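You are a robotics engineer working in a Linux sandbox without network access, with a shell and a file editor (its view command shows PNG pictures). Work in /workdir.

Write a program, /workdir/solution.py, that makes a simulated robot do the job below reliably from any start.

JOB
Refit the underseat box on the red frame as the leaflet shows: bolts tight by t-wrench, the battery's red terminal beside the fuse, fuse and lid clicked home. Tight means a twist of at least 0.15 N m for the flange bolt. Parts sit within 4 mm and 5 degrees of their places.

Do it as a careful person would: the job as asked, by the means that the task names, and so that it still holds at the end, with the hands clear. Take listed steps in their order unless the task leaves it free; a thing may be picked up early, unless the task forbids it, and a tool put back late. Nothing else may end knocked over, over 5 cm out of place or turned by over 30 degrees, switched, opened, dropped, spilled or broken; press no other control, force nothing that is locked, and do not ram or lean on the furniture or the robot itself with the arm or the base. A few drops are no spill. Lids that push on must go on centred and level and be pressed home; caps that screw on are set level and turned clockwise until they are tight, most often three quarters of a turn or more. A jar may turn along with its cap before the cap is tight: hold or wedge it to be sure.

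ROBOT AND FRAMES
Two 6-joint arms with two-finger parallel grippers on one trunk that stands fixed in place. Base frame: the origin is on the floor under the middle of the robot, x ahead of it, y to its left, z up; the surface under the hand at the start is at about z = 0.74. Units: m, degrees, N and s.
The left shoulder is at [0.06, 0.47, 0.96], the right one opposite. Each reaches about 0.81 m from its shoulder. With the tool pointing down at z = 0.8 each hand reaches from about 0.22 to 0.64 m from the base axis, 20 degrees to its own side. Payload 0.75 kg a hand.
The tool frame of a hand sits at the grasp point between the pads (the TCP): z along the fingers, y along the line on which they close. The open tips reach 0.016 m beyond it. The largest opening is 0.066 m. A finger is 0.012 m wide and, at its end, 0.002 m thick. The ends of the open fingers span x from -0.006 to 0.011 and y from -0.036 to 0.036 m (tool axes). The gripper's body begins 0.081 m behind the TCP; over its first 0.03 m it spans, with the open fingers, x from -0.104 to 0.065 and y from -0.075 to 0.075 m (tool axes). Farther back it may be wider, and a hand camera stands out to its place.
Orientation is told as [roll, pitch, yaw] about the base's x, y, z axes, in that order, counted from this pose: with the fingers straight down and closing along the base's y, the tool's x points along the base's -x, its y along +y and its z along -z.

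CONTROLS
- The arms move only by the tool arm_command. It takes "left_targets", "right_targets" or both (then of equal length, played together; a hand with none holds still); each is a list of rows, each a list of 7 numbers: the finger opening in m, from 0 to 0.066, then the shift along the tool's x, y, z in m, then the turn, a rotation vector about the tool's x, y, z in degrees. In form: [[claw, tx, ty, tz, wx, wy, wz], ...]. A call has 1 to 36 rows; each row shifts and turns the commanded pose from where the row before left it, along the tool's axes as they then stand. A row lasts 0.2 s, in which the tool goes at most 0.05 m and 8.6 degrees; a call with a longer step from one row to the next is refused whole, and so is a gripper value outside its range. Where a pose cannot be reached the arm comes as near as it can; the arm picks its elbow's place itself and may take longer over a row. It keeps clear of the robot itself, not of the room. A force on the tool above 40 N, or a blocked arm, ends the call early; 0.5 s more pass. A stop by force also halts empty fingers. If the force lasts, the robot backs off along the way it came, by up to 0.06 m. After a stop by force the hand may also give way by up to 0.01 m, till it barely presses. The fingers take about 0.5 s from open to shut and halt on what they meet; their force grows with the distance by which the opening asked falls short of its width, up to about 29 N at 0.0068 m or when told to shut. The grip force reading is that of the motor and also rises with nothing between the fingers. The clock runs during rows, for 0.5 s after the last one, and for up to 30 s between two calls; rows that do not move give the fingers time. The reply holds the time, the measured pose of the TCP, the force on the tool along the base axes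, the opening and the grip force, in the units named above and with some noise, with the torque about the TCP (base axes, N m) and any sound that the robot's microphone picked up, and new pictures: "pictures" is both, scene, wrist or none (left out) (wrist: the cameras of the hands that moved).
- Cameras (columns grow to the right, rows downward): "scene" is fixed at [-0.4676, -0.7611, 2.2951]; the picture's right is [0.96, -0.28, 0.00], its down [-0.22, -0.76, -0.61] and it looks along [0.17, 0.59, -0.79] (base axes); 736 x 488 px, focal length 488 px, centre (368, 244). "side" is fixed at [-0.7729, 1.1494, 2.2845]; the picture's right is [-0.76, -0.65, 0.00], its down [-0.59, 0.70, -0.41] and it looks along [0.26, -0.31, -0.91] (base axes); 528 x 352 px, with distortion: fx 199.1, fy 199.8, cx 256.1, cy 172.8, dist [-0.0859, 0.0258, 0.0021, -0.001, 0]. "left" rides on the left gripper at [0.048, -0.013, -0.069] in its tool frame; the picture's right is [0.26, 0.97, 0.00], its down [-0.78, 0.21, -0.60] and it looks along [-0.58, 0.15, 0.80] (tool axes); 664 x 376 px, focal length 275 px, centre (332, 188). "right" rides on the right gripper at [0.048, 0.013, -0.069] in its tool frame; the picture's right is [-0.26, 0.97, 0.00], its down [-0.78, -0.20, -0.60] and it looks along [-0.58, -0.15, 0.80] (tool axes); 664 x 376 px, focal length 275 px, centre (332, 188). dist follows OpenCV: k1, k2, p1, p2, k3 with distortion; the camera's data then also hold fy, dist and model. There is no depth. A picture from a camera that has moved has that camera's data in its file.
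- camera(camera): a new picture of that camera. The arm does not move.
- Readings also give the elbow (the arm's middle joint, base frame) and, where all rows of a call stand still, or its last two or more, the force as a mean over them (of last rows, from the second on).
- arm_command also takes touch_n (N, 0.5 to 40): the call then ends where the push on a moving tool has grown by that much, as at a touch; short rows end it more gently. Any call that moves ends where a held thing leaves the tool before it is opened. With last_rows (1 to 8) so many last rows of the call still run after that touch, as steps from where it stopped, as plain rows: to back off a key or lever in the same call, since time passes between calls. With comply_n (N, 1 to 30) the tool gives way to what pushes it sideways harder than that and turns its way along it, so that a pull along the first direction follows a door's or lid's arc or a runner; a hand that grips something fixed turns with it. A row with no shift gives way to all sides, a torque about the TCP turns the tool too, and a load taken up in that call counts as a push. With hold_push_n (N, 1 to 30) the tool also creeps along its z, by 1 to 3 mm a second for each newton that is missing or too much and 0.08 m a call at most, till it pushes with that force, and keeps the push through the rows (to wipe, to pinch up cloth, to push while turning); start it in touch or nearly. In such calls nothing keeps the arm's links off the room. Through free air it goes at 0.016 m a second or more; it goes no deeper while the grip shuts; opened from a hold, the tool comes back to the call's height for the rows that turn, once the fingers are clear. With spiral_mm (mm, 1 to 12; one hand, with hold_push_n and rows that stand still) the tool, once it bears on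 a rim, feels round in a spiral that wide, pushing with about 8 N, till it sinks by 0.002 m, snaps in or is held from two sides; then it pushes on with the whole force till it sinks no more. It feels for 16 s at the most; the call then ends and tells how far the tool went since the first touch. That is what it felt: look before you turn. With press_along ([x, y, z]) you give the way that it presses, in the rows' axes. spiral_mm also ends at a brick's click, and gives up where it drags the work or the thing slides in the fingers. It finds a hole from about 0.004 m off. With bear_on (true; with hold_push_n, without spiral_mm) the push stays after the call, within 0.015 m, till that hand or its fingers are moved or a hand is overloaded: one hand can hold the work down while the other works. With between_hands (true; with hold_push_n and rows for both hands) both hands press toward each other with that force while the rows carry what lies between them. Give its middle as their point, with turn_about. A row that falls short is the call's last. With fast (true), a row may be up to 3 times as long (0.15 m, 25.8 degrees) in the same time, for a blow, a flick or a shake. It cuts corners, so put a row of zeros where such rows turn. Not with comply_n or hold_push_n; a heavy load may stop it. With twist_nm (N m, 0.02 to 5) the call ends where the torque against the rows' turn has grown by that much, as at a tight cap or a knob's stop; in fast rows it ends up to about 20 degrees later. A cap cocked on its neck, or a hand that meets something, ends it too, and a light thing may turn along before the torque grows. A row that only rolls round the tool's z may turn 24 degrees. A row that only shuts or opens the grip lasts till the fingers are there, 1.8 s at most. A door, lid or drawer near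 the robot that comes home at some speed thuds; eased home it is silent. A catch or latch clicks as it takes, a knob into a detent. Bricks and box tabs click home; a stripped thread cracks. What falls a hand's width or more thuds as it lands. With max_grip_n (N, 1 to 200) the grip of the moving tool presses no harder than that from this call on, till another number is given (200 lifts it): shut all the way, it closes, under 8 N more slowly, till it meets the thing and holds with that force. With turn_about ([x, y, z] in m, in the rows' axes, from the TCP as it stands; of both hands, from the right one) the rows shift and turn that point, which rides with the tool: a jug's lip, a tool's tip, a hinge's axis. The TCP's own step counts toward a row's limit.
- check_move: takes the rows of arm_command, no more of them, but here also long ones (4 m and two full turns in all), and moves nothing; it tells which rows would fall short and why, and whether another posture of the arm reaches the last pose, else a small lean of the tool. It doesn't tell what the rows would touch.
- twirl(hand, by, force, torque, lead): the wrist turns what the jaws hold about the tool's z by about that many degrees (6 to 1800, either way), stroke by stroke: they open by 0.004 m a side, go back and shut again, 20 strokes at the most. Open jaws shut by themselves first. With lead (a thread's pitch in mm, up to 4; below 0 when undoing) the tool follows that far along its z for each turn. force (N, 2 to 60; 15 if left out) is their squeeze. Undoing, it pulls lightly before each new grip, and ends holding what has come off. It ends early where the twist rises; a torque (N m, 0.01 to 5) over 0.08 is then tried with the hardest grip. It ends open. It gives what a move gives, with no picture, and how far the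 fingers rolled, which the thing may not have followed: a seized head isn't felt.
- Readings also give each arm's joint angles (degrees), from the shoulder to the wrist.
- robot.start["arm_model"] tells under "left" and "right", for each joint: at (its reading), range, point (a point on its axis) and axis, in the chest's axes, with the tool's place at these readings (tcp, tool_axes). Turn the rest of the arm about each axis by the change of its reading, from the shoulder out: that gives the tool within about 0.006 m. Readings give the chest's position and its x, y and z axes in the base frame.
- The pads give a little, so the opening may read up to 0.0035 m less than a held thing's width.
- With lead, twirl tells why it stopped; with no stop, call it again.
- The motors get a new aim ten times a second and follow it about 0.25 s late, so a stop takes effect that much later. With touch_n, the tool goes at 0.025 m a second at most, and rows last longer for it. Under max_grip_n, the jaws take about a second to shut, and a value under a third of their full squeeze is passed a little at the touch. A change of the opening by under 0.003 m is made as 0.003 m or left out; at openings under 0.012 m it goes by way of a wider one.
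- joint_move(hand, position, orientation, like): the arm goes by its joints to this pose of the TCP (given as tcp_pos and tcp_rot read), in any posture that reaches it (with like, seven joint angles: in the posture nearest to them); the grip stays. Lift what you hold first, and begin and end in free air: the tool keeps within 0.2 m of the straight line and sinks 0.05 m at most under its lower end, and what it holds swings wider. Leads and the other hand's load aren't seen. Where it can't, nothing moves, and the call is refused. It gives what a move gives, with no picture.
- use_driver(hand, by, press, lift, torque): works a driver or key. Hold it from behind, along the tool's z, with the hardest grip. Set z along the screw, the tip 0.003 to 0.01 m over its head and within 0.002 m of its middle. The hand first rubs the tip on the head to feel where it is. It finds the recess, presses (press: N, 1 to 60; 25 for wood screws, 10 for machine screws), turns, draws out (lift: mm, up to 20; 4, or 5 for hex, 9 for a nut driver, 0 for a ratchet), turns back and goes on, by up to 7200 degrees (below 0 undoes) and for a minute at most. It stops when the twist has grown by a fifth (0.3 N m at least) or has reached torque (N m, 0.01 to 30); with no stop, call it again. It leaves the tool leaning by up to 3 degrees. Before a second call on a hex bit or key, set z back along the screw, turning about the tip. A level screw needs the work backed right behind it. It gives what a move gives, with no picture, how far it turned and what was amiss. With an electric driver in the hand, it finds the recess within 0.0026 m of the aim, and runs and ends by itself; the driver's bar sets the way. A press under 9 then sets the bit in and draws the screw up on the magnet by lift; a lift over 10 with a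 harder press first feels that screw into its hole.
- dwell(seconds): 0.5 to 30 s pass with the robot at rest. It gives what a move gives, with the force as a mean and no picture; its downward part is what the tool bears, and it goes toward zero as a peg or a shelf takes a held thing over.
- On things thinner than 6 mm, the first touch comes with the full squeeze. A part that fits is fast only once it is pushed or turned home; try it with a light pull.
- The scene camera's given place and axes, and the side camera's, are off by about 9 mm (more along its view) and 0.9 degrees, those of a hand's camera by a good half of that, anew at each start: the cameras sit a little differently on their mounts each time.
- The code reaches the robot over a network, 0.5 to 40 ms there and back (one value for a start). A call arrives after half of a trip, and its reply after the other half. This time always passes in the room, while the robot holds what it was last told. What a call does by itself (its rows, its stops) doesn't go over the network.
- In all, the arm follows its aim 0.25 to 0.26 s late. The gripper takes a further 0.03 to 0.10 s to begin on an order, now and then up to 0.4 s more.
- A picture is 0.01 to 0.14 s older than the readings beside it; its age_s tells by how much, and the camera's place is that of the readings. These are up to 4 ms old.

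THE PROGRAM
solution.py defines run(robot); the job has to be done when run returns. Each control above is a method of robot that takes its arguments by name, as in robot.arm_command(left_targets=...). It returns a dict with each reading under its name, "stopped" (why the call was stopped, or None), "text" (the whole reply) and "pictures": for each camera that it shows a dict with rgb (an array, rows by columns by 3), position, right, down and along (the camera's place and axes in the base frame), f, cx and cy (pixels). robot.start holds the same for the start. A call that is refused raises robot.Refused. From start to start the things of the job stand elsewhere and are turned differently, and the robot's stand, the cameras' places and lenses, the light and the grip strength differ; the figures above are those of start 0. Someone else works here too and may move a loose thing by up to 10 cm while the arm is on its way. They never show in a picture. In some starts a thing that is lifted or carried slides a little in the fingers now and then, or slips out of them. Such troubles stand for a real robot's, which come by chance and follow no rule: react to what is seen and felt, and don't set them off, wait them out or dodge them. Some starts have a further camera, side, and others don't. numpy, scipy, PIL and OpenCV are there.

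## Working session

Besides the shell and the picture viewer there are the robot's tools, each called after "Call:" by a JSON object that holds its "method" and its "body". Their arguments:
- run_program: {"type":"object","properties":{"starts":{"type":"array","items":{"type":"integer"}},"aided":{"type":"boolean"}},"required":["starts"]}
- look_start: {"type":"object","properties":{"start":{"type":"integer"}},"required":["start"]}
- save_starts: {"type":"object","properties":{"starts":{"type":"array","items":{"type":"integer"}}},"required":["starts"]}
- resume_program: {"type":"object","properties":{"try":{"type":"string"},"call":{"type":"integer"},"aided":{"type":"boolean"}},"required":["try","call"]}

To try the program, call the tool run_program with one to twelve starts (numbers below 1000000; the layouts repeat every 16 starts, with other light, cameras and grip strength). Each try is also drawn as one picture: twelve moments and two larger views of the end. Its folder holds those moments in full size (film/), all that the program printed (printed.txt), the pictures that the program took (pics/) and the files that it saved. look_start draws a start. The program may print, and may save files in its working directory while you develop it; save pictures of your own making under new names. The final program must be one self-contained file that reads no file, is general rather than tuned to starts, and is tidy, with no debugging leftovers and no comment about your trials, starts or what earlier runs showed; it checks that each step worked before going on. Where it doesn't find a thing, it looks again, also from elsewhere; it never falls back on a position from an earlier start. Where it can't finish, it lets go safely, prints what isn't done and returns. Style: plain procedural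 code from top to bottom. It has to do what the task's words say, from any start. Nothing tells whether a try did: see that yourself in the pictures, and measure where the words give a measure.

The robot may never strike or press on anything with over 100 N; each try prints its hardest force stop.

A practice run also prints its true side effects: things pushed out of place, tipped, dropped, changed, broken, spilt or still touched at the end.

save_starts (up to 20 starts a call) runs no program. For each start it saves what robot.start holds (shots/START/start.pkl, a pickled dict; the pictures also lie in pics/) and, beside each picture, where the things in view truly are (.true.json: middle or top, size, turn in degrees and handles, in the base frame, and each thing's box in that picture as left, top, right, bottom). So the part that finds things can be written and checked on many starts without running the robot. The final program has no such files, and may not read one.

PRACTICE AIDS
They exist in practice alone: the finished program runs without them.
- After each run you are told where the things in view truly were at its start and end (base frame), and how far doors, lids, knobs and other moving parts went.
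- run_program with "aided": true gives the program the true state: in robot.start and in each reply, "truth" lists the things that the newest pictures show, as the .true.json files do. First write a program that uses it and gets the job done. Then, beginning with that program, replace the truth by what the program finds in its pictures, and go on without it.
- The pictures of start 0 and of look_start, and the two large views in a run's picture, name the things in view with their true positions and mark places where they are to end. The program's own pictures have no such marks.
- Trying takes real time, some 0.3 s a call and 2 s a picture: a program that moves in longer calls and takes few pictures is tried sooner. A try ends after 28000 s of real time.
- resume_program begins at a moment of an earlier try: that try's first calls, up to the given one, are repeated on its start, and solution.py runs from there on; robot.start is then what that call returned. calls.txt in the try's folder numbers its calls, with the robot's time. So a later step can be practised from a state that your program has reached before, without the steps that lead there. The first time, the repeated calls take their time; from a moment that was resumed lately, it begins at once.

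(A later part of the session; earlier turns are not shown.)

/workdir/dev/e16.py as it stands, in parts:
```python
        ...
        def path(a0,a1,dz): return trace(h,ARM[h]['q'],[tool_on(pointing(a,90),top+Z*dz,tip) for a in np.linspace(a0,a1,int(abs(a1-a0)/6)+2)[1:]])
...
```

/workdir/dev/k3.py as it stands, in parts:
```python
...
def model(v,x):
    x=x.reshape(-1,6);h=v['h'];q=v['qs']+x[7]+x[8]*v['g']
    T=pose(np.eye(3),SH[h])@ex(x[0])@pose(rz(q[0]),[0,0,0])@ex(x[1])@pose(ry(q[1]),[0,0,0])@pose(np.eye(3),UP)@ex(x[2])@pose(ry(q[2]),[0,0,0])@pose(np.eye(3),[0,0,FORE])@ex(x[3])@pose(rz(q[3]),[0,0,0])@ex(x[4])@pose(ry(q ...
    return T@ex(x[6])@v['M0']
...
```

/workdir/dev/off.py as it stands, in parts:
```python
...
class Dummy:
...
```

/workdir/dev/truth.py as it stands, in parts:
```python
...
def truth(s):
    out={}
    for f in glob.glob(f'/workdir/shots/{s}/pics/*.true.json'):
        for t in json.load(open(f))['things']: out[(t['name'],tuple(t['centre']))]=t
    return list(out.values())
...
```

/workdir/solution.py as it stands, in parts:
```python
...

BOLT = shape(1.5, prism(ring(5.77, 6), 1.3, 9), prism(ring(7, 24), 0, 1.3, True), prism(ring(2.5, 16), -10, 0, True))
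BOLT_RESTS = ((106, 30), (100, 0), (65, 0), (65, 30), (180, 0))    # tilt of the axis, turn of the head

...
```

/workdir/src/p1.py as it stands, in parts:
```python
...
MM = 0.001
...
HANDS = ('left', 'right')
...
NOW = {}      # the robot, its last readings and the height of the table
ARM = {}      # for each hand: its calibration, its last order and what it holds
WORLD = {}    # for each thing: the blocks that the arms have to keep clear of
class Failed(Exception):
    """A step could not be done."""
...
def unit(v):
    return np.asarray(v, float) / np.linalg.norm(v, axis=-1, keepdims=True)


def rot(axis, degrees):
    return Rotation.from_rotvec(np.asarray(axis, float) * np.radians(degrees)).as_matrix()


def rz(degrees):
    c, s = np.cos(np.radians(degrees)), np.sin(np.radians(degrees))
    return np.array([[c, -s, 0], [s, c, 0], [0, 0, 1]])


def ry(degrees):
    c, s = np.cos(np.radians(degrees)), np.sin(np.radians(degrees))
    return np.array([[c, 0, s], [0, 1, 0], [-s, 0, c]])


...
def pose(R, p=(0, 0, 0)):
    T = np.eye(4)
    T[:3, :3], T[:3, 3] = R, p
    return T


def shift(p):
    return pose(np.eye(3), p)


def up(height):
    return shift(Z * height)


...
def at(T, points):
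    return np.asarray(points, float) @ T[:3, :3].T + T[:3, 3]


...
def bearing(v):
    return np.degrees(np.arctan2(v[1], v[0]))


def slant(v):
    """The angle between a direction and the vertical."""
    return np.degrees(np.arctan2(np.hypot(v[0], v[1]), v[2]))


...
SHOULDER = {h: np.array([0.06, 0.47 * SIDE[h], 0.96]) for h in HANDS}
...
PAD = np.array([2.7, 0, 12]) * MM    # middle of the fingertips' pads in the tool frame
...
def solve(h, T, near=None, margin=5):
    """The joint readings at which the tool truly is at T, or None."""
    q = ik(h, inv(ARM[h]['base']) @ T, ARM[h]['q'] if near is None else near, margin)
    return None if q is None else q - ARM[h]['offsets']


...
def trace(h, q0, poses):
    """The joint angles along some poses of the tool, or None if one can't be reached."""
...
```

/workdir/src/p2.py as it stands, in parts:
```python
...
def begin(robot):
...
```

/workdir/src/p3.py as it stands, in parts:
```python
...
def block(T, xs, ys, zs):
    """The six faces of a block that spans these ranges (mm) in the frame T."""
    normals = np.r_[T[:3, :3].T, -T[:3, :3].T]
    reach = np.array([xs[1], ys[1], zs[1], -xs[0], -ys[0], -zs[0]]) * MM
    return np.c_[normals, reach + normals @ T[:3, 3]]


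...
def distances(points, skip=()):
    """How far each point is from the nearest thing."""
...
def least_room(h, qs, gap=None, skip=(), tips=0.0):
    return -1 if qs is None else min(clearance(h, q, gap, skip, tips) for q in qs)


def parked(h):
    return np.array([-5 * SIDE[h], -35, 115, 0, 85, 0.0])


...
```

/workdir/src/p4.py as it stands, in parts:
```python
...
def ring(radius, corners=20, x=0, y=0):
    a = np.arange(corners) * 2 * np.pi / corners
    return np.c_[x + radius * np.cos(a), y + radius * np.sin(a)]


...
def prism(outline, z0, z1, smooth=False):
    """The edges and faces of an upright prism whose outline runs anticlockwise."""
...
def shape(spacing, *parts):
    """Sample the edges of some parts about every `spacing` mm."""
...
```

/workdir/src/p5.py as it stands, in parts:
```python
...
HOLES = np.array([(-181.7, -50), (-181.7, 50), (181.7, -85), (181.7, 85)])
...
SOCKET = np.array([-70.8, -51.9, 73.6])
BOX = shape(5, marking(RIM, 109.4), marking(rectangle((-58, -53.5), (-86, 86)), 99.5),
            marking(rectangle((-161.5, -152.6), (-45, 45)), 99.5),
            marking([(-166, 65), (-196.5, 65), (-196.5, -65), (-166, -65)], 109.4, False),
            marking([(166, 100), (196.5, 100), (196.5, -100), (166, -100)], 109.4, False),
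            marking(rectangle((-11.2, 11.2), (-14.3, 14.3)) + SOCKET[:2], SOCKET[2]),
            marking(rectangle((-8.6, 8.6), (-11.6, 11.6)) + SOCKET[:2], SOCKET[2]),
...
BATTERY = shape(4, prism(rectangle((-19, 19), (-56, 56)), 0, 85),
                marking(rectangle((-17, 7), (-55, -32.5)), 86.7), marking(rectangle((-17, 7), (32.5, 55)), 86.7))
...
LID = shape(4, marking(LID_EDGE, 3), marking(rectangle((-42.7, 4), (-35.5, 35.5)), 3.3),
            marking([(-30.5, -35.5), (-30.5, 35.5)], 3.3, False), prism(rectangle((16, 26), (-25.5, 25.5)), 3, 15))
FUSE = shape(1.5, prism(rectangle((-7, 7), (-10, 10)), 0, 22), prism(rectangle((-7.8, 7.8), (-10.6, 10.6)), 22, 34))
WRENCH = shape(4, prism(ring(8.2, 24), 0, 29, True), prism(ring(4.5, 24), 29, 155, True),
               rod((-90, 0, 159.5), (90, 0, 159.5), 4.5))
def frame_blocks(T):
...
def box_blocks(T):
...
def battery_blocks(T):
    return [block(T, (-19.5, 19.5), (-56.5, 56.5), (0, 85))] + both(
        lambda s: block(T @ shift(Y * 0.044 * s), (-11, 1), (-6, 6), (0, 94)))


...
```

View /workdir/start0/pics/000_scene.png

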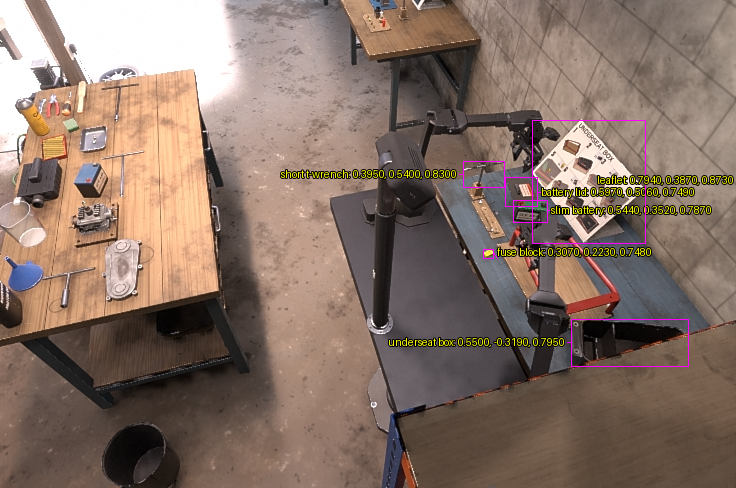

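```bash
cd /workdir; tail -60 runs/032_start0/calls.txt | cut -c1-150; cat runs/032_start0/printed.txt | cut -c1-250 | head -60
```

```text
532 656.8 s arm_command
533 657.9 s arm_command
534 659.1 s arm_command
535 660.8 s arm_command
536 660.8 s camera
537 663.0 s arm_command
538 663.0 s camera
539 663.9 s arm_command
540 663.9 s camera
541 666.7 s arm_command
542 666.7 s camera
543 673.5 s arm_command
544 673.5 s camera
545 678.6 s arm_command
546 678.7 s camera
547 682.1 s arm_command
548 683.6 s arm_command
549 684.8 s arm_command
550 686.3 s arm_command
551 687.5 s arm_command
552 688.6 s arm_command
553 689.7 s arm_command
554 691.0 s arm_command
555 691.0 s camera
556 694.6 s arm_command
557 696.7 s arm_command
558 697.9 s arm_command
559 700.0 s arm_command
560 700.0 s camera
561 707.9 s arm_command
562 711.4 s arm_command
563 712.9 s arm_command
564 714.0 s arm_command
565 715.2 s arm_command
566 716.7 s arm_command
567 717.8 s arm_command
568 719.0 s arm_command
569 720.1 s arm_command
570 721.2 s arm_command
571 722.5 s arm_command
572 722.6 s camera
573 729.6 s arm_command
574 734.4 s arm_command
575 734.4 s camera
576 736.5 s arm_command
577 737.6 s arm_command
578 738.8 s arm_command
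579 738.8 s camera
580 738.8 s camera
581 740.4 s arm_command
582 740.4 s camera
583 740.4 s camera
584 741.9 s arm_command
585 741.9 s camera
586 742.0 s camera
587 743.1 s arm_command
588 743.1 s camera
589 745.3 s arm_command
590 745.3 s camera
591 745.3 s camera
   settle True 3 [0.4 0.1 0.9] [-0.   0.1 -0.2]
[9] in t 660.8 pad [497.3 158.6 851. ] miss [ 0.4  0.7 -0.7] dq [ 0.1  0.1 -0.1 -0.3 -0.1  0.4] F [-1.9, 2.5, -6.3] M [-0.13, -0.11, -0.2] gap 0.0388 29.2
    thing [-0.8  0.2 23.4] tilt 0.2 az 69.3 yaw 0.0
   truth slim battery [0.496, 0.162, 0.828] -90.0 2 {}
[11] down t 663.0 pad [498.  158.3 831.8] miss [1.1 0.3 4.2] dq [ 0.  -0.5  0.   0.2 -0.1  0. ] F [-5.7, 4.9, -0.5] M [0.39, -0.01, 0.19] gap 0.0388 28.7
    thing [-0.2  1.6  4.2] tilt 0.4 az -100.2 yaw -0.0
   truth slim battery [0.497, 0.161, 0.809] -90.0 1 {}
[13] open t 663.9 pad [499.6 156.3 833.5] miss [ 2.6 -1.7  5.9] dq [-0.  -0.4 -0.2  0.8  0.1 -0.9] F [0.0, -1.1, -0.2] M [0.19, 0.14, 0.2] gap 0.0437 0.1
    thing [2.4 3.7 5.9] tilt 1.0 az -122.7 yaw 0.1
   truth slim battery [0.496, 0.161, 0.805] -90.0 0 {}
[15] out t 666.7 pad [496.5 157.8 894.1] miss [-0.4 -0.2 -3.5] dq [-0.1  0.4  0.   0.1  0.  -0.3] F [1.5, -2.2, -1.5] M [-0.08, -0.06, -0.05] gap 0.0437 0.1
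    thing [-0.  -0.7 66.5] tilt 0.3 az 49.7 yaw 0.1
   truth slim battery [0.496, 0.161, 0.805] -90.0 0 {}
[289.4 217.5 747.3] tilt 86.7 az 16.8 yaw 16.6 0.019623207742846992 0.018384549702418273
   settle True 1 [-0.   0.   0.6] [-0.1 -0.1  0. ]
   settle True 2 [-0.1  0.3  0.3] [ 0.1  0.1 -0. ]
gap 0.0
[28] up t 691.0 pad [307.6 222.9 784.5] miss [ 0.  -0.  -1.5] dq [-0.   0.3 -0.2  0.1  0.1 -0.2] F [-1.8, 2.1, -2.3] M [-0.22, -0.19, 0.03] gap 0.0 22.3
    thing [ -58.2 -206.7   27.3] tilt 86.7 az 107.1 yaw 109.2
   truth fuse block [0.293, 0.164, 0.748] 130.0 87 {}
[33] laid t 700.0 pad [300.6  38.6 784.5] miss [ 0.2  0.1 -1.8] dq [ 0.   0.3 -0.1  0.1 -0.   0.1] F [-0.4, 1.6, -2.8] M [-0.22, -0.12, 0.0] gap 0.0339 0.1
    thing [ 138.8 -190.3   27.2] tilt 86.6 az -166.8 yaw -167.2
   truth fuse block [0.293, 0.164, 0.748] 130.0 87 {}
[308.1  26.5 747.6] tilt 86.5 az 102.0 yaw 99.6 0.027827280074633115
[-51.654  35.155 121.556  45.438 -26.786 -21.365] 0.00808471153158474
   settle True 2 [-0.2  0.   0.3] [ 0.3 -0.1  0.2]
   settle False 3 [1.4 0.1 0.2] [ 0.1 -0.3  0.5]
gap 0.0
[45] up t 722.5 pad [303.2  52.  788.2] miss [ 0.9 -1.9 -1.1] dq [-0.2  0.4 -0.4 -0.8  0.1  0.9] F [3.7, -3.9, -3.3] M [-0.11, -0.01, -0.15] gap 0.0 22.8
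    thing [ 133.8 -188.    27.8] tilt 86.5 az -168.1 yaw -168.2
   truth fuse block [0.293, 0.164, 0.748] 130.0 87 {}
[-0.5 -0.3 -0.8] tilt 2.2 az 99.2 yaw -0.1 0.08321541878528849
0 [442.8 127.6 862.2] tilt 140.6 az -90.9 yaw -90.3 [-29.296  29.302  96.609 130.101 -45.058  96.155]
[np.float64(2.4), np.float64(-1.0), np.float64(-0.9), np.float64(-0.8), np.float64(-1.2)]
   settle True 2 [ 0.4 -0.3  0.1] [ 0.5 -0.3  0.3]
[52] hover t 738.8 pad [442.9 117.3 857.8] miss [0. 0. 0.] dq [0. 0. 0. 0. 0. 0.] F [-4.0, 2.4, 0.0] M [-0.01, -0.19, 0.17] gap 0.0 23.1
    thing [0.3 0.4 3.1] tilt 0.6 az -26.3 yaw 0.4
   truth fuse block [0.293, 0.164, 0.748] 130.0 87 {}
[55] in5 t 740.4 pad [442.8 115.9 850.2] miss [ 0.2 -1.9  0.5] dq [-0.2  0.1 -0.2  0.1  0.1  0. ] F [0.6, -1.6, -0.8] M [-0.05, -0.21, 0.25] gap 0.0 22.3
    thing [ 2.   0.3 -4.5] tilt 0.3 az -95.6 yaw -0.2
   truth fuse block [0.293, 0.164, 0.748] 130.0 87 {}
[58] in12 t 741.9 pad [441.8 116.5 842.7] miss [-0.8 -1.4 -0. ] dq [-0.1  0.1 -0.1 -0.2 -0.1  0.4] F [1.1, -0.4, -0.9] M [0.02, 0.04, -0.09] gap 0.0 22.5
    thing [  1.5  -0.8 -12. ] tilt 0.2 az -137.4 yaw -0.4
   truth fuse block [0.293, 0.164, 0.748] 130.0 87 {}
[61] open t 743.1 pad [451.6 120.2 847. ] miss [9.  2.3 4.4] dq [ 0.8 -0.  -0.6 -0.7  0.3  0. ] F [5.8, -2.1, 0.7] M [0.05, 0.06, 0.04] gap 0.0262 0.1
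    thing [-2.   9.2 -7.6] tilt 0.9 az -145.8 yaw 1.3
   truth fuse block [0.293, 0.164, 0.748] 130.0 87 {}
[63] out t 745.3 pad [440.3 117.  879.2] miss [-2.3 -0.8 -3.5] dq [-0.2  0.2  0.3 -0.1  0.2  0.1] F [-2.5, 0.7, -2.8] M [-0.08, -0.04, 0.08] gap 0.0269 0.0
    thing [ 0.7 -2.4 24.5] tilt 0.3 az 48.1 yaw -0.1
   truth fuse block [0.293, 0.164, 0.748] 130.0 87 {}
```

```bash
cd /workdir; for i in 9 10 11 12 13 14 16 17 18 19; do echo "### e$i"; cat dev/e$i.py; done; cat dev/bx.py
```

```text
### e9
def run(robot):
    begin(robot);world0()
    try:
        park('right');h='left'
        c=np.array([0.4316,0.4125,0.74])
        V=look(h,c+0.007*Z,0.14,2);B,s=fit_bolt(V,c);print(desc(B),s)
        axis=unit(B[:3,2]*[1,1,0]);across=np.cross(Z,axis);opts=[]
        for lean,flip in product((0,-15,15,-30,30),(1,-1)):
            T=lowered(tool_on(facing(-rot(across,lean)@Z,flip*across),at(B,[0,0,0.003])),0.7405);q=solve(h,T)
            if q is not None: opts.append((min(clearance(h,q,0.024,tips=0.02),0.015)-abs(lean)*1e-5,lean,flip,T));print(lean,flip,q.round(),opts[-1][0])
        T=max(opts,key=lambda o:o[0])[3]
        print('gap',pinch(h,T,0.024));show('pinch',h);v=snap(h);tell('bolt')
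        G=inv(here(h))@B
        line(h,up(0.04)@T);snap(h);tell('bolt')
        S=pose(rz(100-bearing(axis))@B[:3,:3],[0.30,0.03,B[2,3]])
        T=S@inv(G);travel(h,solve(h,up(0.03)@T));line(h,T,step=0.005);settle(h,PAD,at(T,PAD),0.001,(0.3,0.3,1));show('lay',h)
        grip(h,0.024);snap(h);line(h,up(0.04)@T,step=0.01);v=snap(h);tell('bolt')
        c=S[:3,3]*[1,1,0]+0.74*Z
        B,s=fit_bolt([v]+look(h,c+0.007*Z,0.13,1),c,8);print(desc(B),s)
        axis=unit(B[:3,2]*[1,1,0]);across=np.cross(Z,axis)
        R=pointing(bearing(-axis),43,180)
        T=lowered(tool_on(R,at(B,[0,0,0.005])),0.7403);q=solve(h,T);print(q,clearance(h,q,0.024,tips=0.02))
        print('gap',pinch(h,T,0.024));show('pinch',h);v=snap(h);tell('bolt')
        G=inv(here(h))@B;print('in hand',desc(G))
        line(h,up(0.04)@T);v=snap(h);tell('bolt')
        B,s=refine([v],BOLT,v['tool']@G,[1,1,1,5,5,5]);G=inv(v['tool'])@B;print('in hand',desc(G),s)
        travel(h,solve(h,pose(pointing(-60,60),[0.42,0.1,0.98])))
        v=snap(h)
        for w in look('right',at(here(h)@G,[0,0,0]),0.14,2,tilts=(60,75,90,105)): pass
        print('G',G.tolist())
    finally: dump()
### e10
def run(robot):
    begin(robot);world0()
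    try:
        h='left';ARM[h]['gap']=0
        G=pose(ry(-119),[0.0072,0.0003,0.0152]);tip=at(G,[0,0,-0.0097])
        collar=np.array([0.4477,0.2291,0.864]);hole=np.array([0.4449,0.2299,0.8588])
        R=pointing(-50,61);print((R@G[:3,2]))
        T=tool_on(R,collar,tip)
        look('right',collar,0.17,1,tilts=(60,70))
        travel(h,solve(h,up(0.03)@T));snap(h)
        line(h,up(0.004)@T,step=0.008);learn(h);settle(h,tip,collar+0.004*Z,0.0004)
        def st(tag):
            show(tag,h);print('   tip',((at(here(h),tip)-collar)*1000).round(1));snap(h);tell('bolt','box');snap('right')
        st('hover')
        line(h,up(-0.004)@T,step=0.003);st('in 4')
        line(h,up(-0.008)@T,step=0.003);st('in 8')
        T=tool_on(R,hole,tip)
        for k in(2,4,7):
            follow(h,[solve(h,up(-0.002)@T)],force=np.array([-0.4,0.1,-0.3])*k);st('drag %d'%k)
    finally: dump()
### e11
def run(robot):
    begin(robot);world0()
    try:
        h='left';ARM[h]['gap']=0
        G=pose(ry(-119),[0.0072,0.0003,0.0152]);tip=at(G,[0,0,-0.0097])
        collar=np.array([0.4477,0.2291,0.864]);hole=np.array([0.4455,0.2295,0.8588])
        def st(tag):
            show(tag,h);print('   tip',((at(here(h),tip)-hole)*1000).round(1));snap(h);snap('right')
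            for t in NOW['truth']:
                if 'bolt' in t['name'] and t['centre'][2]>0.8 or 'box' in t['name']: print('       ',t['centre'],t['yaw'],t['tilt'],t['foot_top_z'])
        def swing(a0,a1,dz,**k):
            qs=trace(h,ARM[h]['q'],[tool_on(pointing(a,61),hole+Z*dz,tip) for a in np.linspace(a0,a1,int(abs(a1-a0)/6)+2)[1:]])
            print(least_room(h,qs,0.02,('other arm',),0.02));follow(h,qs,**k)
        st('start')
        swing(-50,-108,-0.004);st('turn')
        for i in range(7):
            follow(h,[joints(h)]);grip(h,0.022);st('open')
            swing(-108,-48,0.0);learn(h);settle(h,tip,hole,0.0007,tries=3);st('back')
            grip(h,0);st('shut')
            swing(-48,-108,-0.003);st('turn')
        follow(h,[joints(h)]);grip(h,0.022);line(h,up(0.03)@goal(h));st('end')
    finally: dump()
### e12
WRENCH=shape(4,prism(ring(4.5,16),28,160,True),prism(ring(8.5,24),0,28,True))
def run(robot):
    begin(robot);world0()
    try:
        h='left'
        hole=np.array([0.4455,0.2295,0.868])
        V=look(h,hole,0.12,2,skip=('frame',))
        fits=[refine(V,BOLT,pose(rz(a),hole),[1,1,1,0.3,0.3,10]) for a in(0,20,40)]
        for T,s in fits: print(desc(T),s)
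        park('right')
        W=np.array([0.396,0.537,0.748]);pad=np.array([0.0027,0,0.004])
        del WORLD['wrench']
        best=[]
        for az in range(-90,100,15):
            T=tool_on(pointing(az,90),W+0.098*Z,pad);q=solve(h,T);q2=solve(h,T@up(-0.05))
            if q is not None and q2 is not None: print(az,q.round(),q2.round(),clearance(h,q,0.04))
        T=tool_on(pointing(60,90),W+0.098*Z,pad)
        world0();travel(h,solve(h,T@up(-0.06)),0.04);snap(h);del WORLD['wrench']
        line(h,T,step=0.01);learn(h);settle(h,pad,at(T,pad));snap(h)
        print(grip(h,0));show('shut',h);snap(h);tell('wrench')
        G=inv(here(h))@shift(W)
        hold(h,at(G,np.r_[lattice((0,0),(0,0),(0,160)),lattice((-90,90),(0,0),(160,160))]),0.19,at(G,[0,0,0.12]),at(G,[0,0,0]))
        line(h,up(0.07)@T,step=0.008);show('up',h);snap(h);tell('wrench')
        T=pose(pointing(-60,90),[0.40,0.12,1.13]);travel(h,solve(h,T));show('mid',h);snap(h);tell('wrench')
        print('G',G.tolist())
        c=at(here(h)@G,[0,0,0]);print(c)
        for tl in((130,140),(90,),(90,)):
            for v in look('right',c,0.13,1,tilts=tl): print(desc(v['camera']));tell('wrench')
    finally: dump()
### e13
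def run(robot):
    begin(robot);world0()
    try:
        h='left';ARM[h]['gap']=0;del WORLD['wrench']
        G=np.array([[-0.0037, -0.01272, -0.99991, 0.1003], [-0.91386, 0.40602, -0.00179, 0.001], [0.40601, 0.91377, -0.01313, 0.0047], [0.0, 0.0, 0.0, 1.0]]);tip=G[:3,3]
        held=at(G,np.r_[lattice((0,0),(0,0),(0,160)),lattice((-90,90),(0,0),(160,160))])
        hold(h,held,0.19,at(G,[0,0,0.12]),tip)
        top=np.array([0.4453,0.2293,0.8766])
        def st(tag):
            show(tag,h);print('   tip',((at(here(h),tip)-top)*1000).round(1));snap(h);snap('right')
            for t in NOW['truth']:
                if 'bolt' in t['name'] and t['centre'][2]>0.8 or 'wrench' in t['name']: print('       ',t['name'],t['centre'],t['yaw'],t['tilt'],t['foot_top_z'])
        def swing(a0,a1,dz,**k):
            qs=trace(h,ARM[h]['q'],[tool_on(pointing(a,90),top+Z*dz,tip) for a in np.linspace(a0,a1,int(abs(a1-a0)/6)+2)[1:]])
            follow(h,qs,**k)
        park('right')
        T=tool_on(pointing(10,90),top,tip)
        travel(h,solve(h,up(0.03)@T));print(ARM[h]['q'])
        look('right',top+0.01*Z,0.17,1,tilts=(60,70),skip=('frame',))
        line(h,up(0.003)@T,step=0.008);learn(h);settle(h,tip,top+0.003*Z,0.0004);st('hover')
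        line(h,up(-0.004)@T,step=0.003);st('touch')
        for a in range(10,-80,-15):
            swing(a,a-15,-0.008);st('a %d'%(a-15))
    finally: dump()
### e14
def run(robot):
    begin(robot);world0()
    try:
        h='left';ARM[h]['gap']=0;del WORLD['wrench']
        tip=np.array([0.1003,0.001,0.0047])
        hold(h)
        top=np.array([0.4453,0.2293,0.8766-0.0085])
        def st(tag,pic=True):
            r=NOW['read']
            if pic: snap(h)
            snap('right')
            b=[t for t in NOW['truth'] if 'bolt' in t['name'] and t['centre'][2]>0.8];w=[t for t in NOW['truth'] if 'wrench' in t['name']]
            print('[%d] %s t %.0f tip %s F %s M %s gap %s'%(len(LOG),tag,r['t'],((at(here(h),tip)-top)*1000).round(1),r[h+'_wrist_force'],r[h+'_ft_torque'],opening(h)),*[(t['centre'],t['yaw'],t['tilt']) for t in b+w])
        def swing(a0,a1,dz,**k):
            qs=trace(h,ARM[h]['q'],[tool_on(pointing(a,90),top+Z*dz,tip) for a in np.linspace(a0,a1,int(abs(a1-a0)/6)+2)[1:]])
            return follow(h,qs,**k)
        a=-80
        for i in range(22):
            grip(h,0.02)
            if i<3: st('open')
            swing(a,25,0);learn(h)
            st('back',i<3)
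            grip(h,0)
            if i<3: st('shut')
            ok=swing(25,-89,0,twist_nm=0.1);st('turn %d'%i)
            a=-89 if ok else bearing(here(h)[:3,2])
    finally: dump()
### e16
def run(robot):
    begin(robot);world0()
    try:
        h='left';ARM[h]['gap']=0;del WORLD['wrench']
        tip=np.array([0.1003,0.001,0.0047])
        hold(h)
        top=np.array([0.4453,0.2293,0.8655])
        def st(tag,pic=False):
            r=NOW['read']
            if pic: snap(h)
            snap('right')
            b=[t for t in NOW['truth'] if 'bolt' in t['name'] and t['centre'][2]>0.8];w=[t for t in NOW['truth'] if 'wrench' in t['name']]
            print('[%d] %s t %.0f az %.1f tip %s F %s M %s gap %s'%(len(LOG),tag,r['t'],bearing(here(h)[:3,2]),((at(here(h),tip)-top)*1000).round(1),r[h+'_wrist_force'],r[h+'_ft_torque'],opening(h)),*[(t['centre'],t['yaw'],t['tilt']) for t in b+w])
        def path(a0,a1,dz): return trace(h,ARM[h]['q'],[tool_on(pointing(a,90),top+Z*dz,tip) for a in np.linspace(a0,a1,int(abs(a1-a0)/6)+2)[1:]])
        def swing(a0,a1,dz,**k): return follow(h,path(a0,a1,dz),**k)
        def raw(a0,a1,dz,**k):
            qs=path(a0,a1,dz);ARM[h]['q']=qs[-1];return send(h,[aim(h,q) for q in qs],**k)
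        grip(h,0.066);st('wide',True)
        look('right',top+0.1*Z,0.25,1,tilts=(60,70),skip=('frame',))
        swing(-89,-30,0.002);st('wide',True)
        swing(-30,26,0.002);learn(h);st('wide',True)
        tip=np.array([0.0027+0.16,0,0.022])
        T=tool_on(pointing(26,90),top,tip)
        line(h,up(-0.06)@T);line(h,T);learn(h);settle(h,tip-0.16*X,top+0.16*Z);st('high',True);grip(h,0);st('shut',True)
        for a in range(26,-30,-2):
            ok=raw(a,a-2,0);st('lever %d'%(a-2),a%10==0)
            if not ok or abs(NOW['read'][h+'_ft_torque'][2])>2: break
        follow(h,[joints(h)]);st('ease');grip(h,0.066);st('open',True)
    finally: dump()
### e17
def run(robot):
    begin(robot);world0()
    try:
        h='left';del WORLD['wrench']
        top=np.array([0.4453,0.2293,0.8655]);tip=np.array([0.1003,0,0.0047])
        line(h,up(-0.06)@goal(h));line(h,tool_on(pointing(-30,90),top,tip));learn(h);settle(h,tip-0.1*X,top+0.1*Z);grip(h,0);show('shut',h)
        G=inv(here(h))@pose(rz(159),top);tip=G[:3,3];print(desc(G))
        hold(h,at(G,np.r_[lattice((0,0),(0,0),(0,160)),lattice((-90,90),(0,0),(160,160))]),0.19,at(G,[0,0,0.12]),tip)
        line(h,up(0.04)@goal(h),step=0.005);show('up',h);snap(h);snap('right');tell('wrench')
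        park('right')
        W=np.array([0.396,0.537,0.748])
        for az in range(-180,180,15):
            T=tool_on(pointing(az,90),W,tip);q=solve(h,T);q2=solve(h,up(0.06)@T)
            if q is not None and q2 is not None: print(az,q.round(),q2.round(),clearance(h,q,0.04,('load',)))
        T=tool_on(pointing(60,90),W,tip)
        travel(h,solve(h,up(0.075)@T));line(h,up(0.053)@T,step=0.008);learn(h);settle(h,tip,W+0.053*Z);snap(h);tell('wrench')
        line(h,up(0.035)@T,step=0.003);show('in',h);line(h,up(0.001)@T,step=0.006);show('down',h);snap(h);tell('wrench')
        hold(h);grip(h,0.04);line(h,T@up(-0.06));snap(h);tell('wrench');world0()
        WORLD['wrench']=[block(shift(W),(-90,90),(-90,90),(150,170)),WORLD['wrench'][0]]
        # battery
        B=pose(rz(-114),[0.5455,0.349,0.74])
        look(h,at(B,[0,0,0.087]),0.2,2,skip=('battery',))
        look(h,[0.494,0.159,0.79],0.22,3,tilts=(0,10,20),skip=('frame',))
    finally: dump()
### e18
def run(robot):
    begin(robot);BX=pose(rz(-90.2),[0.4956,0.0463,0.7538]);world1(BX)
    try:
        h='left'
        B=pose(rz(-114.5),[0.5451,0.349,0.74]);P=BX@shift([-0.1115,0,0.0044])
        G=inv(P)@tool_on(pointing(0,35,180),at(P,[0,0,0.085-0.016]))
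        def st(tag):
            show(tag,h);snap(h);tell('slim')
        T=B@G;print(solve(h,T),solve(h,P@G))
        travel(h,solve(h,up(0.04)@T),0.06);del WORLD['battery'];line(h,T,step=0.008);learn(h);settle(h,PAD,at(T,PAD),0.001);grip(h,0);st('shut')
        I=inv(here(h))@B
        hold(h,at(I,lattice((-19,19),(-56,56),(0,85))),0.45,at(I,[0,0,0.042]),at(I,[0,0,0]))
        line(h,up(0.05)@T,step=0.008);st('up')
        v=PICS[-1];F,s=refine([v],BATTERY,v['tool']@I,[2,2,2,3,3,3]);print(desc(F),s,'expected',desc(v['tool']@I))
        T=P@inv(I);travel(h,solve(h,up(0.125)@T));st('over')
        v=PICS[-1];F,s=refine([v],BATTERY,v['tool']@I,[2,2,2,3,3,3]);print(desc(F),s,'expected',desc(v['tool']@I))
        look('right',at(P,[0,0,0.05]),0.2,1,tilts=(15,30),skip=('box',))
        line(h,up(0.032)@T,step=0.01);learn(h);settle(h,at(I,[0,0,0]),at(P,[0,0,0.032]),0.0006);st('hover');snap('right')
        line(h,up(0.015)@T,step=0.004);st('in');snap('right')
        line(h,up(0.0)@T,step=0.004);st('down');snap('right')
        hold(h);grip(h,0.044);st('open');line(h,up(0.07)@T,step=0.008);st('out');snap('right')
    finally: dump()
### e19
def run(robot):
    begin(robot);BX=pose(rz(-90.2),[0.4956,0.0463,0.7538]);world1(BX)
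    try:
        h='left';ARM[h]['gap']=0;del WORLD['battery']
        P=BX@shift([-0.1119,0,0.0044])
        I=inv(inv(P)@tool_on(pointing(0,35,180),at(P,[0,0,0.085-0.016])))
        def st(tag):
            show(tag,h);print('    thing',desc(inv(P)@here(h)@I));snap(h);tell('slim')
        v=snap(h);F,s=refine([v],BATTERY,v['tool']@I,[2,2,2,3,3,3]);I=inv(v['tool'])@F
        hold(h,at(I,lattice((-19,19),(-56,56),(0,85))),0.45,at(I,[0,0,0.042]),at(I,[0,0,0]));resync(h)
        T=P@inv(I)
        line(h,up(0.036)@T,step=0.01);learn(h);st('pre')
        settle(h,up(0.034)@T,I[:3,3],0.0007,0.04)
        for i in range(len(LOG)-8,len(LOG)):
            if 'left_tcp_pos' in LOG[i][2]: print(LOG[i][2]['left_joint angles'])
        st('hover')
        line(h,up(0.02)@T,step=0.004);st('in')
        line(h,up(0.0)@T,step=0.004);st('down')
        hold(h);grip(h,0.044);st('open');line(h,up(0.07)@goal(h),step=0.008);st('out')
    finally: dump()
def wall_grip(x,lean,flip,depth=0.028):
    a=np.radians(5.6);t=np.array([np.cos(a),-np.sin(a),0]);n=np.array([-np.sin(a),-np.cos(a),0])
    d=np.radians(4.5);u=Z*np.cos(d)+n*np.sin(d);n=n*np.cos(d)-Z*np.sin(d)
    z=-(u*np.cos(np.radians(lean))+t*np.sin(np.radians(lean)))
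    rim=np.array([x,-(0.0996+x*0.098),0.1094])
    return frame(z,n*flip,rim-u*(depth-0.016*np.cos(np.radians(lean))))
B0=pose(rz(-29.2),[0.5469,-0.3218,0.74])
B1=pose(rz(-90),[0.4938,0.0475,0.753])
```

```bash
cd /workdir; cp src/p6.py dev/old_p6.py; cat > src/p6.py <<'EOF'


# ------------------------------------------------ ways to hold and to move them

def tool_on(R, point, pad=PAD):
    """The pose of a tool that is turned by R and has its pads at a point."""
    return pose(R, point - R @ pad)


def facing(direction, closing):
    """The turn of a tool that points along a direction and closes along another."""
    z = unit(direction)
    y = unit(closing - z * (z @ closing))
    return np.c_[np.cross(y, z), y, z]


def grips(point, closing, leans, width, gap, dislike=0.0, direction=-Z, seats=True):
    """Grips on a point of a thing (mm), leaning about the line on which the fingers close. The fingers
    read `width` on it and open by `gap` to take it; `seats` tells if it can be fitted in such a grip."""
    return [dict(tool=tool_on(facing(rot(closing, -lean) @ direction, s * closing), np.array(point) * MM),
                 width=width * MM, gap=gap * MM, dislike=dislike + 0.4 * (min(abs(lean), 60) / 45) ** 2, seats=seats)
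            for lean in leans for s in (1, -1)]


def wall_grips(x, side):
    outward = rz(5.6 * side) @ rot(X, -4.5 * side) @ Y * side
    downward = rz(5.6 * side) @ rot(X, -4.5 * side) @ -Z
    rim = np.array([x, side * (99.6 + 0.098 * x), 109.4])
    return grips(rim + 24 * downward, outward, (-30, -20, -10, 0, 10, 20, 30), 3.5, 30, abs(x - 10) / 40, downward)


BOLT_RESTS = [ry(106) @ rz(30), ry(100), ry(65), ry(65) @ rz(30), ry(180)]
KIND = dict(
    box=dict(model=BOX, blocks=box_blocks, mass=0.5, centre=(0, 0, 50), rests=[np.eye(3)], rise=0.04,
             grips=[g for x in (-5, 20, 45) for side in (1, -1) for g in wall_grips(x, side)]),
    battery=dict(model=BATTERY, blocks=battery_blocks, mass=0.45, centre=(0, 0, 42), rests=[np.eye(3)], rise=0.04,
                 grips=grips((0, 0, 69), X, (-42, -35, -25, -12, 0, 12, 25, 35, 42), 38.5, 60)),
    lid=dict(model=LID, blocks=lid_blocks, mass=0.05, centre=(5, 0, 3), rests=[np.eye(3)], rise=0.04,
             grips=grips((21, 0, 11), X, (-42, -35, -25, -12, 0, 12, 25, 35, 42), 9, 26)),
    fuse=dict(model=FUSE, blocks=fuse_blocks, mass=0.01, centre=(0, 0, 17), rests=[ry(87), np.eye(3)], rise=0.035,
              grips=grips((0, 0, 28), Y, (-30, -20, -10, 0, 10, 20, 30), 20.5, 34)
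              + grips((0, 0, 27), Y, (-43, 43), 20.5, 34, seats=False)
              + grips((0, 0, 24), Y, (-115, -90, -65, 65, 90, 115), 20.5, 34, seats=False)
              + grips((0, 0, 24), X, (-115, -90, -65, -43, 43, 65, 90, 115), 15, 28, 0.3, seats=False)
              + grips((0, 0, 17), Z, (-25, 0, 25), 33.5, 48, 1.5, X, False)
              + grips((0, 0, 17), Z, (-25, 0, 25), 33.5, 48, 1.5, -X, False)),
    bolt=dict(model=BOLT, blocks=bolt_blocks, mass=0.01, centre=(0, 0, 3), rests=BOLT_RESTS[:1], rise=0.035,
              grips=grips((0, 0, 3.5), Y, (22, 35, 48, 57, 63), 12.6, 24)
              + grips((0, 0, 3.5), Y, (80, 93, 106, 120, 137, 150), 12.6, 24, seats=False)
              + grips((0, 0, 3.5), Y, (65, 80, 93, 106, 120, 137, 150), 12.6, 18, 1, seats=False)
              + grips((0, 0, -0.5), Z, (-20, 0, 20), 18.5, 28, 2, X, False)))


def kind(name):
    return KIND[name.split()[0]]


def outline(name):
    points = kind(name)['model']['points']
    return points[::len(points) // 150 + 1]


def resting(model, R, place):
    """The pose of a shape that is turned by R and lies on the surface at `place`."""
    points = model['points'] @ R.T
    return pose(R, place - [*(points[:, :2].min(0) + points[:, :2].max(0)) / 2, min(points[:, 2].min(), 0)])


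def effort(h, name, poses, grip, gap):
    """How awkward it is to lead a thing through some poses in a grip; infinite where it can't be done."""
    tools = [P @ grip['tool'] for P in poses]
    q = solve(h, tools[0], parked(h)) if abs(tools[0][2, 1]) < 0.3 and tools[0][2, 2] < -0.4 else None
    rest = None if q is None else trace(h, q, tools[1:])
    if rest is None:
        return np.inf
    room = least_room(h, [q] + rest, gap, (name, 'other arm', 'load'), 0.002)
    qs = np.array([q] + rest)
    stretch, straight_wrist = max(0, 40 - qs[:, 2].min()) / 15, max(0, 25 - np.abs(qs[:, 4]).min()) / 8
    crowded = np.clip(1.5 - room / 0.005, 0, None) ** 2
    return grip['dislike'] + stretch ** 2 + straight_wrist ** 2 + crowded if room > 0.002 else np.inf


def lifts(P, height):
    return [up(z) @ P for z in np.linspace(0.003, height, int(height / 0.04) + 2)]


def rest_places(name):
    """Poses in which a thing can be put down on the way: on bare table and clear of the rest."""
    places = []
    for R, yaw in product(kind(name)['rests'], range(0, 360, 20)):
        P = resting(kind(name)['model'], rz(yaw) @ R, Z * NOW['table'])
        points = at(P, outline(name))
        fit = []
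        for spot in NOW['spots'](name):
            if all(np.linalg.norm(spot - other) > 0.09 for other in fit) and len(fit) < 4 \
                    and distances(points + spot, (name, 'table')).min() > 0.012:
                fit.append(spot)
        places += [shift(spot) @ P for spot in fit]
    return places


def plan(name, starts, endings):
    """The first leg of the easiest way to fit a thing: the hand, the grip, which of the like poses in
    `starts` it is taken as, and either a place to put it down at or one of the `endings`."""
    rise = kind(name)['rise']
    keys = [(h, grip) for h in HANDS for grip in kind(name)['grips']]

    def table(ways, final=False):
        return np.array([[np.inf if final and not grip['seats'] else
                          effort(h, name, way, grip, grip['width'] + 0.006 if final else grip['gap'])
                          for h, grip in keys] for way in ways]).reshape(-1, len(keys))

    takes, fits = table([lifts(P, rise) for P in starts]), table(endings, True)
    places, legs = [], fits
    if (takes.min(0) + fits.min(0)).min() > 4:
        places = rest_places(name)
        stops = table([lifts(P, rise) for P in places])
        for _ in range(3):
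            legs = np.r_[fits, stops + (stops + legs.min(0)).min(1, keepdims=True) + 3]
    total = takes.min(0) + legs.min(0)
    k = total.argmin()
    if np.isinf(total[k]):
        raise Failed('no hand can bring the %s to its place' % name)
    n = legs[:, k].argmin()
    return (*keys[k], starts[takes[:, k].argmin()], n < len(endings), (endings + places)[n], total[k])
EOF
python - <<'EOF'
s=open('/workdir/src/p5.py').read()
s=s.replace('''WRENCH = shape(4,''','''BOLT = shape(1.5, prism(ring(5.77, 6), 1.3, 9), prism(ring(7, 24), 0, 1.3, True), prism(ring(2.5, 16), -10, 0, True))
WRENCH = shape(4,''')
s+='''

def fuse_blocks(T):
    return [block(T, (-7.8, 7.8), (-10.6, 10.6), (0, 34))]


def bolt_blocks(T):
    return [block(T, (-7, 7), (-7, 7), (0, 9)), block(T, (-2.5, 2.5), (-2.5, 2.5), (-10, 0))]
'''
open('/workdir/src/p5.py','w').write(s)
EOF
cat > dev/lay.py <<'EOF'
"layouts from the truth, for offline planning"
exec(open('/workdir/dev/off.py').read())
sys.path.insert(0,'/workdir/dev');from truth import truth,W
def layout(s):
    begin(Dummy(s));wx,wy=W[s];D=shift([wx-.395,wy-.54,0]);F=D@pose(rz(-90),[0.495,0.048,0.74])
    for h in HANDS: ARM[h]['q']=parked(h)
    WORLD['frame']=frame_blocks(F)
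    WORLD['rack']=[block(D,(357,417),(286+2,496+2),(740,748)),block(D,(373,401),(305,447),(740,761.5))]
    WORLD['stand']=[block(D,(366,426),(503,571),(740,750)),block(D,(378,414),(519,555),(740,797))]
    WORLD['wrench']=[block(D,(391,401),(532,542),(790,913)),block(D,(306,486),(532,542),(903,913))]
    WORLD['room']=[block(D,(690,900),(160,610),(740,1010)),block(D,(-600,510),(-1000,-620),(0,2000)),block(np.eye(4),(-100,100),(-330,330),(0,1100))]
    P={};n=0
    for t in truth(s):
        c=np.array(t['centre']);k={'underseat box':'box','slim battery':'battery','battery lid':'lid','fuse block':'fuse','flange bolt':'bolt'}.get(t['name'])
        if k in('box','battery','lid'): P[k]=pose(rz(t['yaw']),[c[0],c[1],0.74])
        elif k=='fuse': R=rz(t['yaw']+180)@ry(t['tilt']);P[k]=pose(R,c-R[:,2]*0.017)
        elif k=='bolt':
            n+=1;R=rz(t['yaw']+180)@ry(t['tilt']);P['bolt %d'%n]=resting(BOLT,R,[c[0],c[1],0.748 if c[2]>0.753 else 0.74]*np.ones(3))
    for k,T in P.items(): WORLD[k]=kind(k)['blocks'](T)
    def spots(name):
        r=dict(box=0.15,battery=0.045,lid=0.045).get(name,0.035)
        g=np.array([(x,y,0) for x in np.arange(wx-0.14+r,0.7,0.02) for y in np.arange(-0.55,0.5,0.03)])
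        far=np.array([np.linalg.norm(g[:,:2]-SHOULDER[h][:2],axis=1) for h in HANDS])
        room=distances(g+[0,0,0.745],(name,'table'))
        key=np.abs(far[1]-0.45) if name=='box' else far.max(0)-np.minimum(room,0.06)*3
        return g[[i for i in np.argsort(key) if room[i]>0.02][:60]]
    NOW['spots']=spots
    return F,P
EOF
cat > tmp/t1.py <<'EOF'
exec(open('/workdir/dev/lay.py').read())
def run_plan(name,P,endings):
    out=[]
    for leg in range(4):
        t=time.time()
        starts=[P]
        if name.startswith('bolt') and slant(P[:3,2])>160: starts=[P@pose(rz(a)) for a in range(0,360,20)]
        try: h,g,S,final,dest,cost=plan(name,starts,endings)
        except Failed as e: out.append('FAILED');break
        T=S@g['tool'];D=(dest[0] if final else dest);U=D@g['tool']
        out.append('%s c%.1f t%d>t%d az%d%s %s(%.0fs)'%(h[0],cost,slant(-T[:3,2]),slant(-U[:3,2]),bearing(U[:3,2]),'' if g['dislike']<1 else ' g%d'%(g['gap']*1000),'' if final else (D[:2,3].round(2)),time.time()-t))
        if final: break
        P=dest;WORLD[name]=kind(name)['blocks'](P)
    print('  ',name,' | '.join(out),flush=True)
for s in map(int,sys.argv[1:]):
    F,P=layout(s);print(s,W[s]);B=up(0.014)@F
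    run_plan('box',P['box'],[lifts(B,0.125)]);WORLD['box']=box_blocks(B)
    names=[k for k in P if k.startswith('bolt')]
    for i,hole in enumerate(HOLES):
        H=F@shift(np.r_[hole,128.7]*MM)
        ends=[[up(0.03)@H@pose(rz(a))]+[H@pose(rz(a-d)) for d in(0,20,40)]+[up(0.03)@H@pose(rz(a-40))] for a in range(0,360,15)]
        n=names[i%len(names)];run_plan(n,P[n],ends);WORLD.pop(n,0)
    G=B@shift([-0.1119,0,0.0044]);run_plan('battery',P['battery'],[lifts(G,0.12)]);WORLD['battery']=battery_blocks(G)
    run_plan('fuse',P['fuse'],[lifts(B@pose(rz(a),SOCKET*MM-0.014*Z),0.06) for a in(0,180)]);del WORLD['fuse']
    run_plan('lid',P['lid'],[lifts(B@shift([-0.107,0,0.0995]),0.04)])
EOF
export OMP_NUM_THREADS=1; (timeout 500 python tmp/t1.py 0 1 2 3 4 5 6 7 > tmp/o1.txt 2>&1 &) ; timeout 500 python tmp/t1.py 8 9 10 11 12 13 14 15 > tmp/o2.txt 2>&1; sleep 5; cat tmp/o1.txt tmp/o2.txt
```

```text
0 (0.395, 0.54)
   box FAILED
   bolt 1 FAILED
   bolt 2 FAILED
   bolt 3 FAILED
   bolt 1 FAILED
   battery l c0.0 t0>t0 az0 (0s)
   fuse l c9.3 t2>t2 az119 [0.3  0.16](3s) | l c3.7 t43>t43 az-100 [0.29 0.17](3s) | l c0.0 t0>t0 az0 (0s)
   lid l c0.0 t0>t0 az0 (0s)
1 (0.445, 0.39)
   box FAILED
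   bolt 1 FAILED
   bolt 2 FAILED
   bolt 3 FAILED
   bolt 4 FAILED
   battery FAILED
   fuse l c9.3 t6>t2 az19 [0.32 0.16](2s) | l c4.5 t43>t43 az-100 [ 0.34 -0.01](2s) | r c0.8 t20>t20 az90 (0s)
   lid l c4.8 t42>t42 az0 (0s)
2 (0.445, 0.39)
   box FAILED
   bolt 1 l c1.1 t30>t35 az-75 (0s)
   bolt 2 FAILED
   bolt 3 FAILED
   bolt 4 FAILED
   battery FAILED
   fuse l c8.9 t2>t2 az19 [0.32 0.16](2s) | l c4.5 t43>t43 az-100 [ 0.34 -0.01](2s) | r c0.8 t20>t20 az90 (0s)
   lid l c3.8 t42>t42 az0 (0s)
3 (0.395, 0.54)
   box FAILED
   bolt 1 l c2.3 t43>t63 az-90 (0s)
   bolt 1 l c2.3 t43>t63 az-60 (0s)
   bolt 1 FAILED
   bolt 1 FAILED
   battery l c0.3 t11>t12 az0 (0s)
   fuse l c10.9 t3>t3 az119 g48 [0.3  0.16](3s) | l c3.7 t43>t43 az-100 [0.29 0.17](3s) | l c0.0 t0>t0 az0 (0s)
   lid l c0.0 t0>t0 az0 (0s)
4 (0.445, 0.44)
   box FAILED
   bolt 1 FAILED
   bolt 2 FAILED
   bolt 3 FAILED
   bolt 1 FAILED
   battery l c1.4 t24>t25 az0 (0s)
   fuse r c13.4 t28>t28 az80 [ 0.34 -0.03](2s) | l c4.1 t43>t43 az-140 [0.34 0.17](2s) | l c0.4 t19>t20 az-90 (0s)
   lid l c1.5 t25>t25 az0 (0s)
5 (0.495, 0.49)
   box FAILED
   bolt 1 FAILED
   bolt 2 FAILED
   bolt 3 FAILED
   bolt 4 FAILED
   battery l c5.1 t35>t35 az90 [0.4  0.23](1s) | l c1.6 t25>t25 az0 (0s)
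   fuse l c9.1 t2>t2 az100 [0.39 0.15](2s) | l c4.7 t43>t43 az100 [0.39 0.17](2s) | l c1.0 t20>t20 az-90 (0s)
   lid l c1.6 t25>t25 az0 (0s)
6 (0.445, 0.49)
   box FAILED
   bolt 1 FAILED
   bolt 2 FAILED
   bolt 3 FAILED
   bolt 4 FAILED
   battery l c1.5 t12>t12 az0 (0s)
   fuse l c8.2 t2>t2 az80 [0.34 0.15](2s) | l c3.8 t43>t43 az-120 [0.34 0.17](2s) | l c0.0 t9>t9 az-90 (0s)
   lid FAILED
7 (0.395, 0.44)
   box FAILED
   bolt 1 l c2.0 t43>t63 az-90 (0s)
   bolt 2 FAILED
   bolt 3 FAILED
   bolt 4 FAILED
   battery l c0.7 t12>t12 az0 (0s)
   fuse l c9.8 t9>t28 az119 [0.3  0.16](2s) | l c3.8 t43>t43 az-140 [0.29 0.17](2s) | l c0.0 t9>t9 az-90 (0s)
   lid FAILED
8 (0.345, 0.49)
   box FAILED
   bolt 1 l c3.4 t43>t63 az-90 (0s)
   bolt 1 l c3.3 t43>t63 az-75 (0s)
   bolt 1 FAILED
   bolt 1 FAILED
   battery l c0.0 t0>t0 az0 (0s)
   fuse l c14.5 t2>t2 az-19 [0.22 0.18](3s) | l c8.2 t21>t21 az-120 [0.23 0.16](3s) | l c3.8 t43>t43 az-120 [0.24 0.17](3s) | l c0.0 t0>t0 az0 (0s)
   lid l c0.0 t0>t0 az0 (0s)
9 (0.295, 0.39)
   box FAILED
   bolt 1 FAILED
   bolt 2 l c2.8 t8>t57 az-75 (0s)
   bolt 3 FAILED
   bolt 4 FAILED
   battery l c5.8 t12>t12 az170 [0.4  0.17](1s) | l c2.8 t0>t0 az0 (0s)
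   fuse l c4.3 t43>t43 az-160 [0.19 0.17](3s) | l c0.6 t20>t20 az-90 (0s)
   lid FAILED
10 (0.345, 0.39)
   box FAILED
   bolt 1 FAILED
   bolt 2 FAILED
   bolt 3 FAILED
   bolt 4 FAILED
   battery l c2.2 t12>t12 az0 (0s)
   fuse l c11.2 t25>t25 az-176 g48 [0.24 0.15](3s) | l c4.7 t43>t43 az180 [0.24 0.17](3s) | l c1.0 t20>t20 az-90 (0s)
   lid FAILED
11 (0.395, 0.44)
   box FAILED
   bolt 1 FAILED
   bolt 2 l c1.6 t52>t48 az-60 (0s)
   bolt 3 FAILED
   bolt 4 FAILED
   battery l c4.7 t35>t35 az-110 [0.3  0.17](1s) | l c1.2 t12>t12 az0 (0s)
   fuse l c9.3 t28>t28 az119 [0.3  0.16](3s) | l c3.8 t43>t43 az-140 [0.29 0.17](3s) | l c0.0 t9>t9 az-90 (0s)
   lid l c0.8 t25>t25 az0 (0s)
12 (0.445, 0.54)
   box FAILED
   bolt 1 FAILED
   bolt 2 FAILED
   bolt 3 FAILED
   bolt 4 FAILED
   battery l c0.1 t12>t12 az0 (0s)
   fuse l c3.7 t43>t43 az-100 [0.34 0.08](2s) | l c0.0 t0>t0 az0 (0s)
   lid l c0.1 t12>t12 az0 (0s)
13 (0.395, 0.54)
   box FAILED
   bolt 1 FAILED
   bolt 2 FAILED
   bolt 3 FAILED
   bolt 4 FAILED
   battery l c0.0 t0>t0 az0 (0s)
   fuse FAILED
   lid l c0.0 t0>t0 az0 (0s)
14 (0.395, 0.34)
   box FAILED
   bolt 1 l c2.4 t43>t57 az-75 (0s)
   bolt 2 l c2.0 t2>t63 az-60 (0s)
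   bolt 3 FAILED
   bolt 4 FAILED
   battery FAILED
   fuse l c12.3 t2>t2 az-19 [0.27 0.18](3s) | l c6.2 t43>t43 az160 [0.29 0.17](3s) | l c2.5 t29>t29 az-90 (0s)
   lid FAILED
15 (0.395, 0.44)
   box FAILED
   bolt 1 FAILED
   bolt 2 l c1.4 t15>t48 az-60 (0s)
   bolt 3 FAILED
   bolt 4 FAILED
   battery l c3.8 t12>t12 az-90 [0.3 0.2](1s) | l c0.7 t12>t12 az0 (0s)
   fuse l c12.3 t25>t25 az-23 g48 [0.28 0.16](2s) | l c3.8 t43>t43 az-140 [0.29 0.17](2s) | l c0.0 t9>t9 az-90 (0s)
   lid l c0.8 t25>t25 az0 (0s)
```

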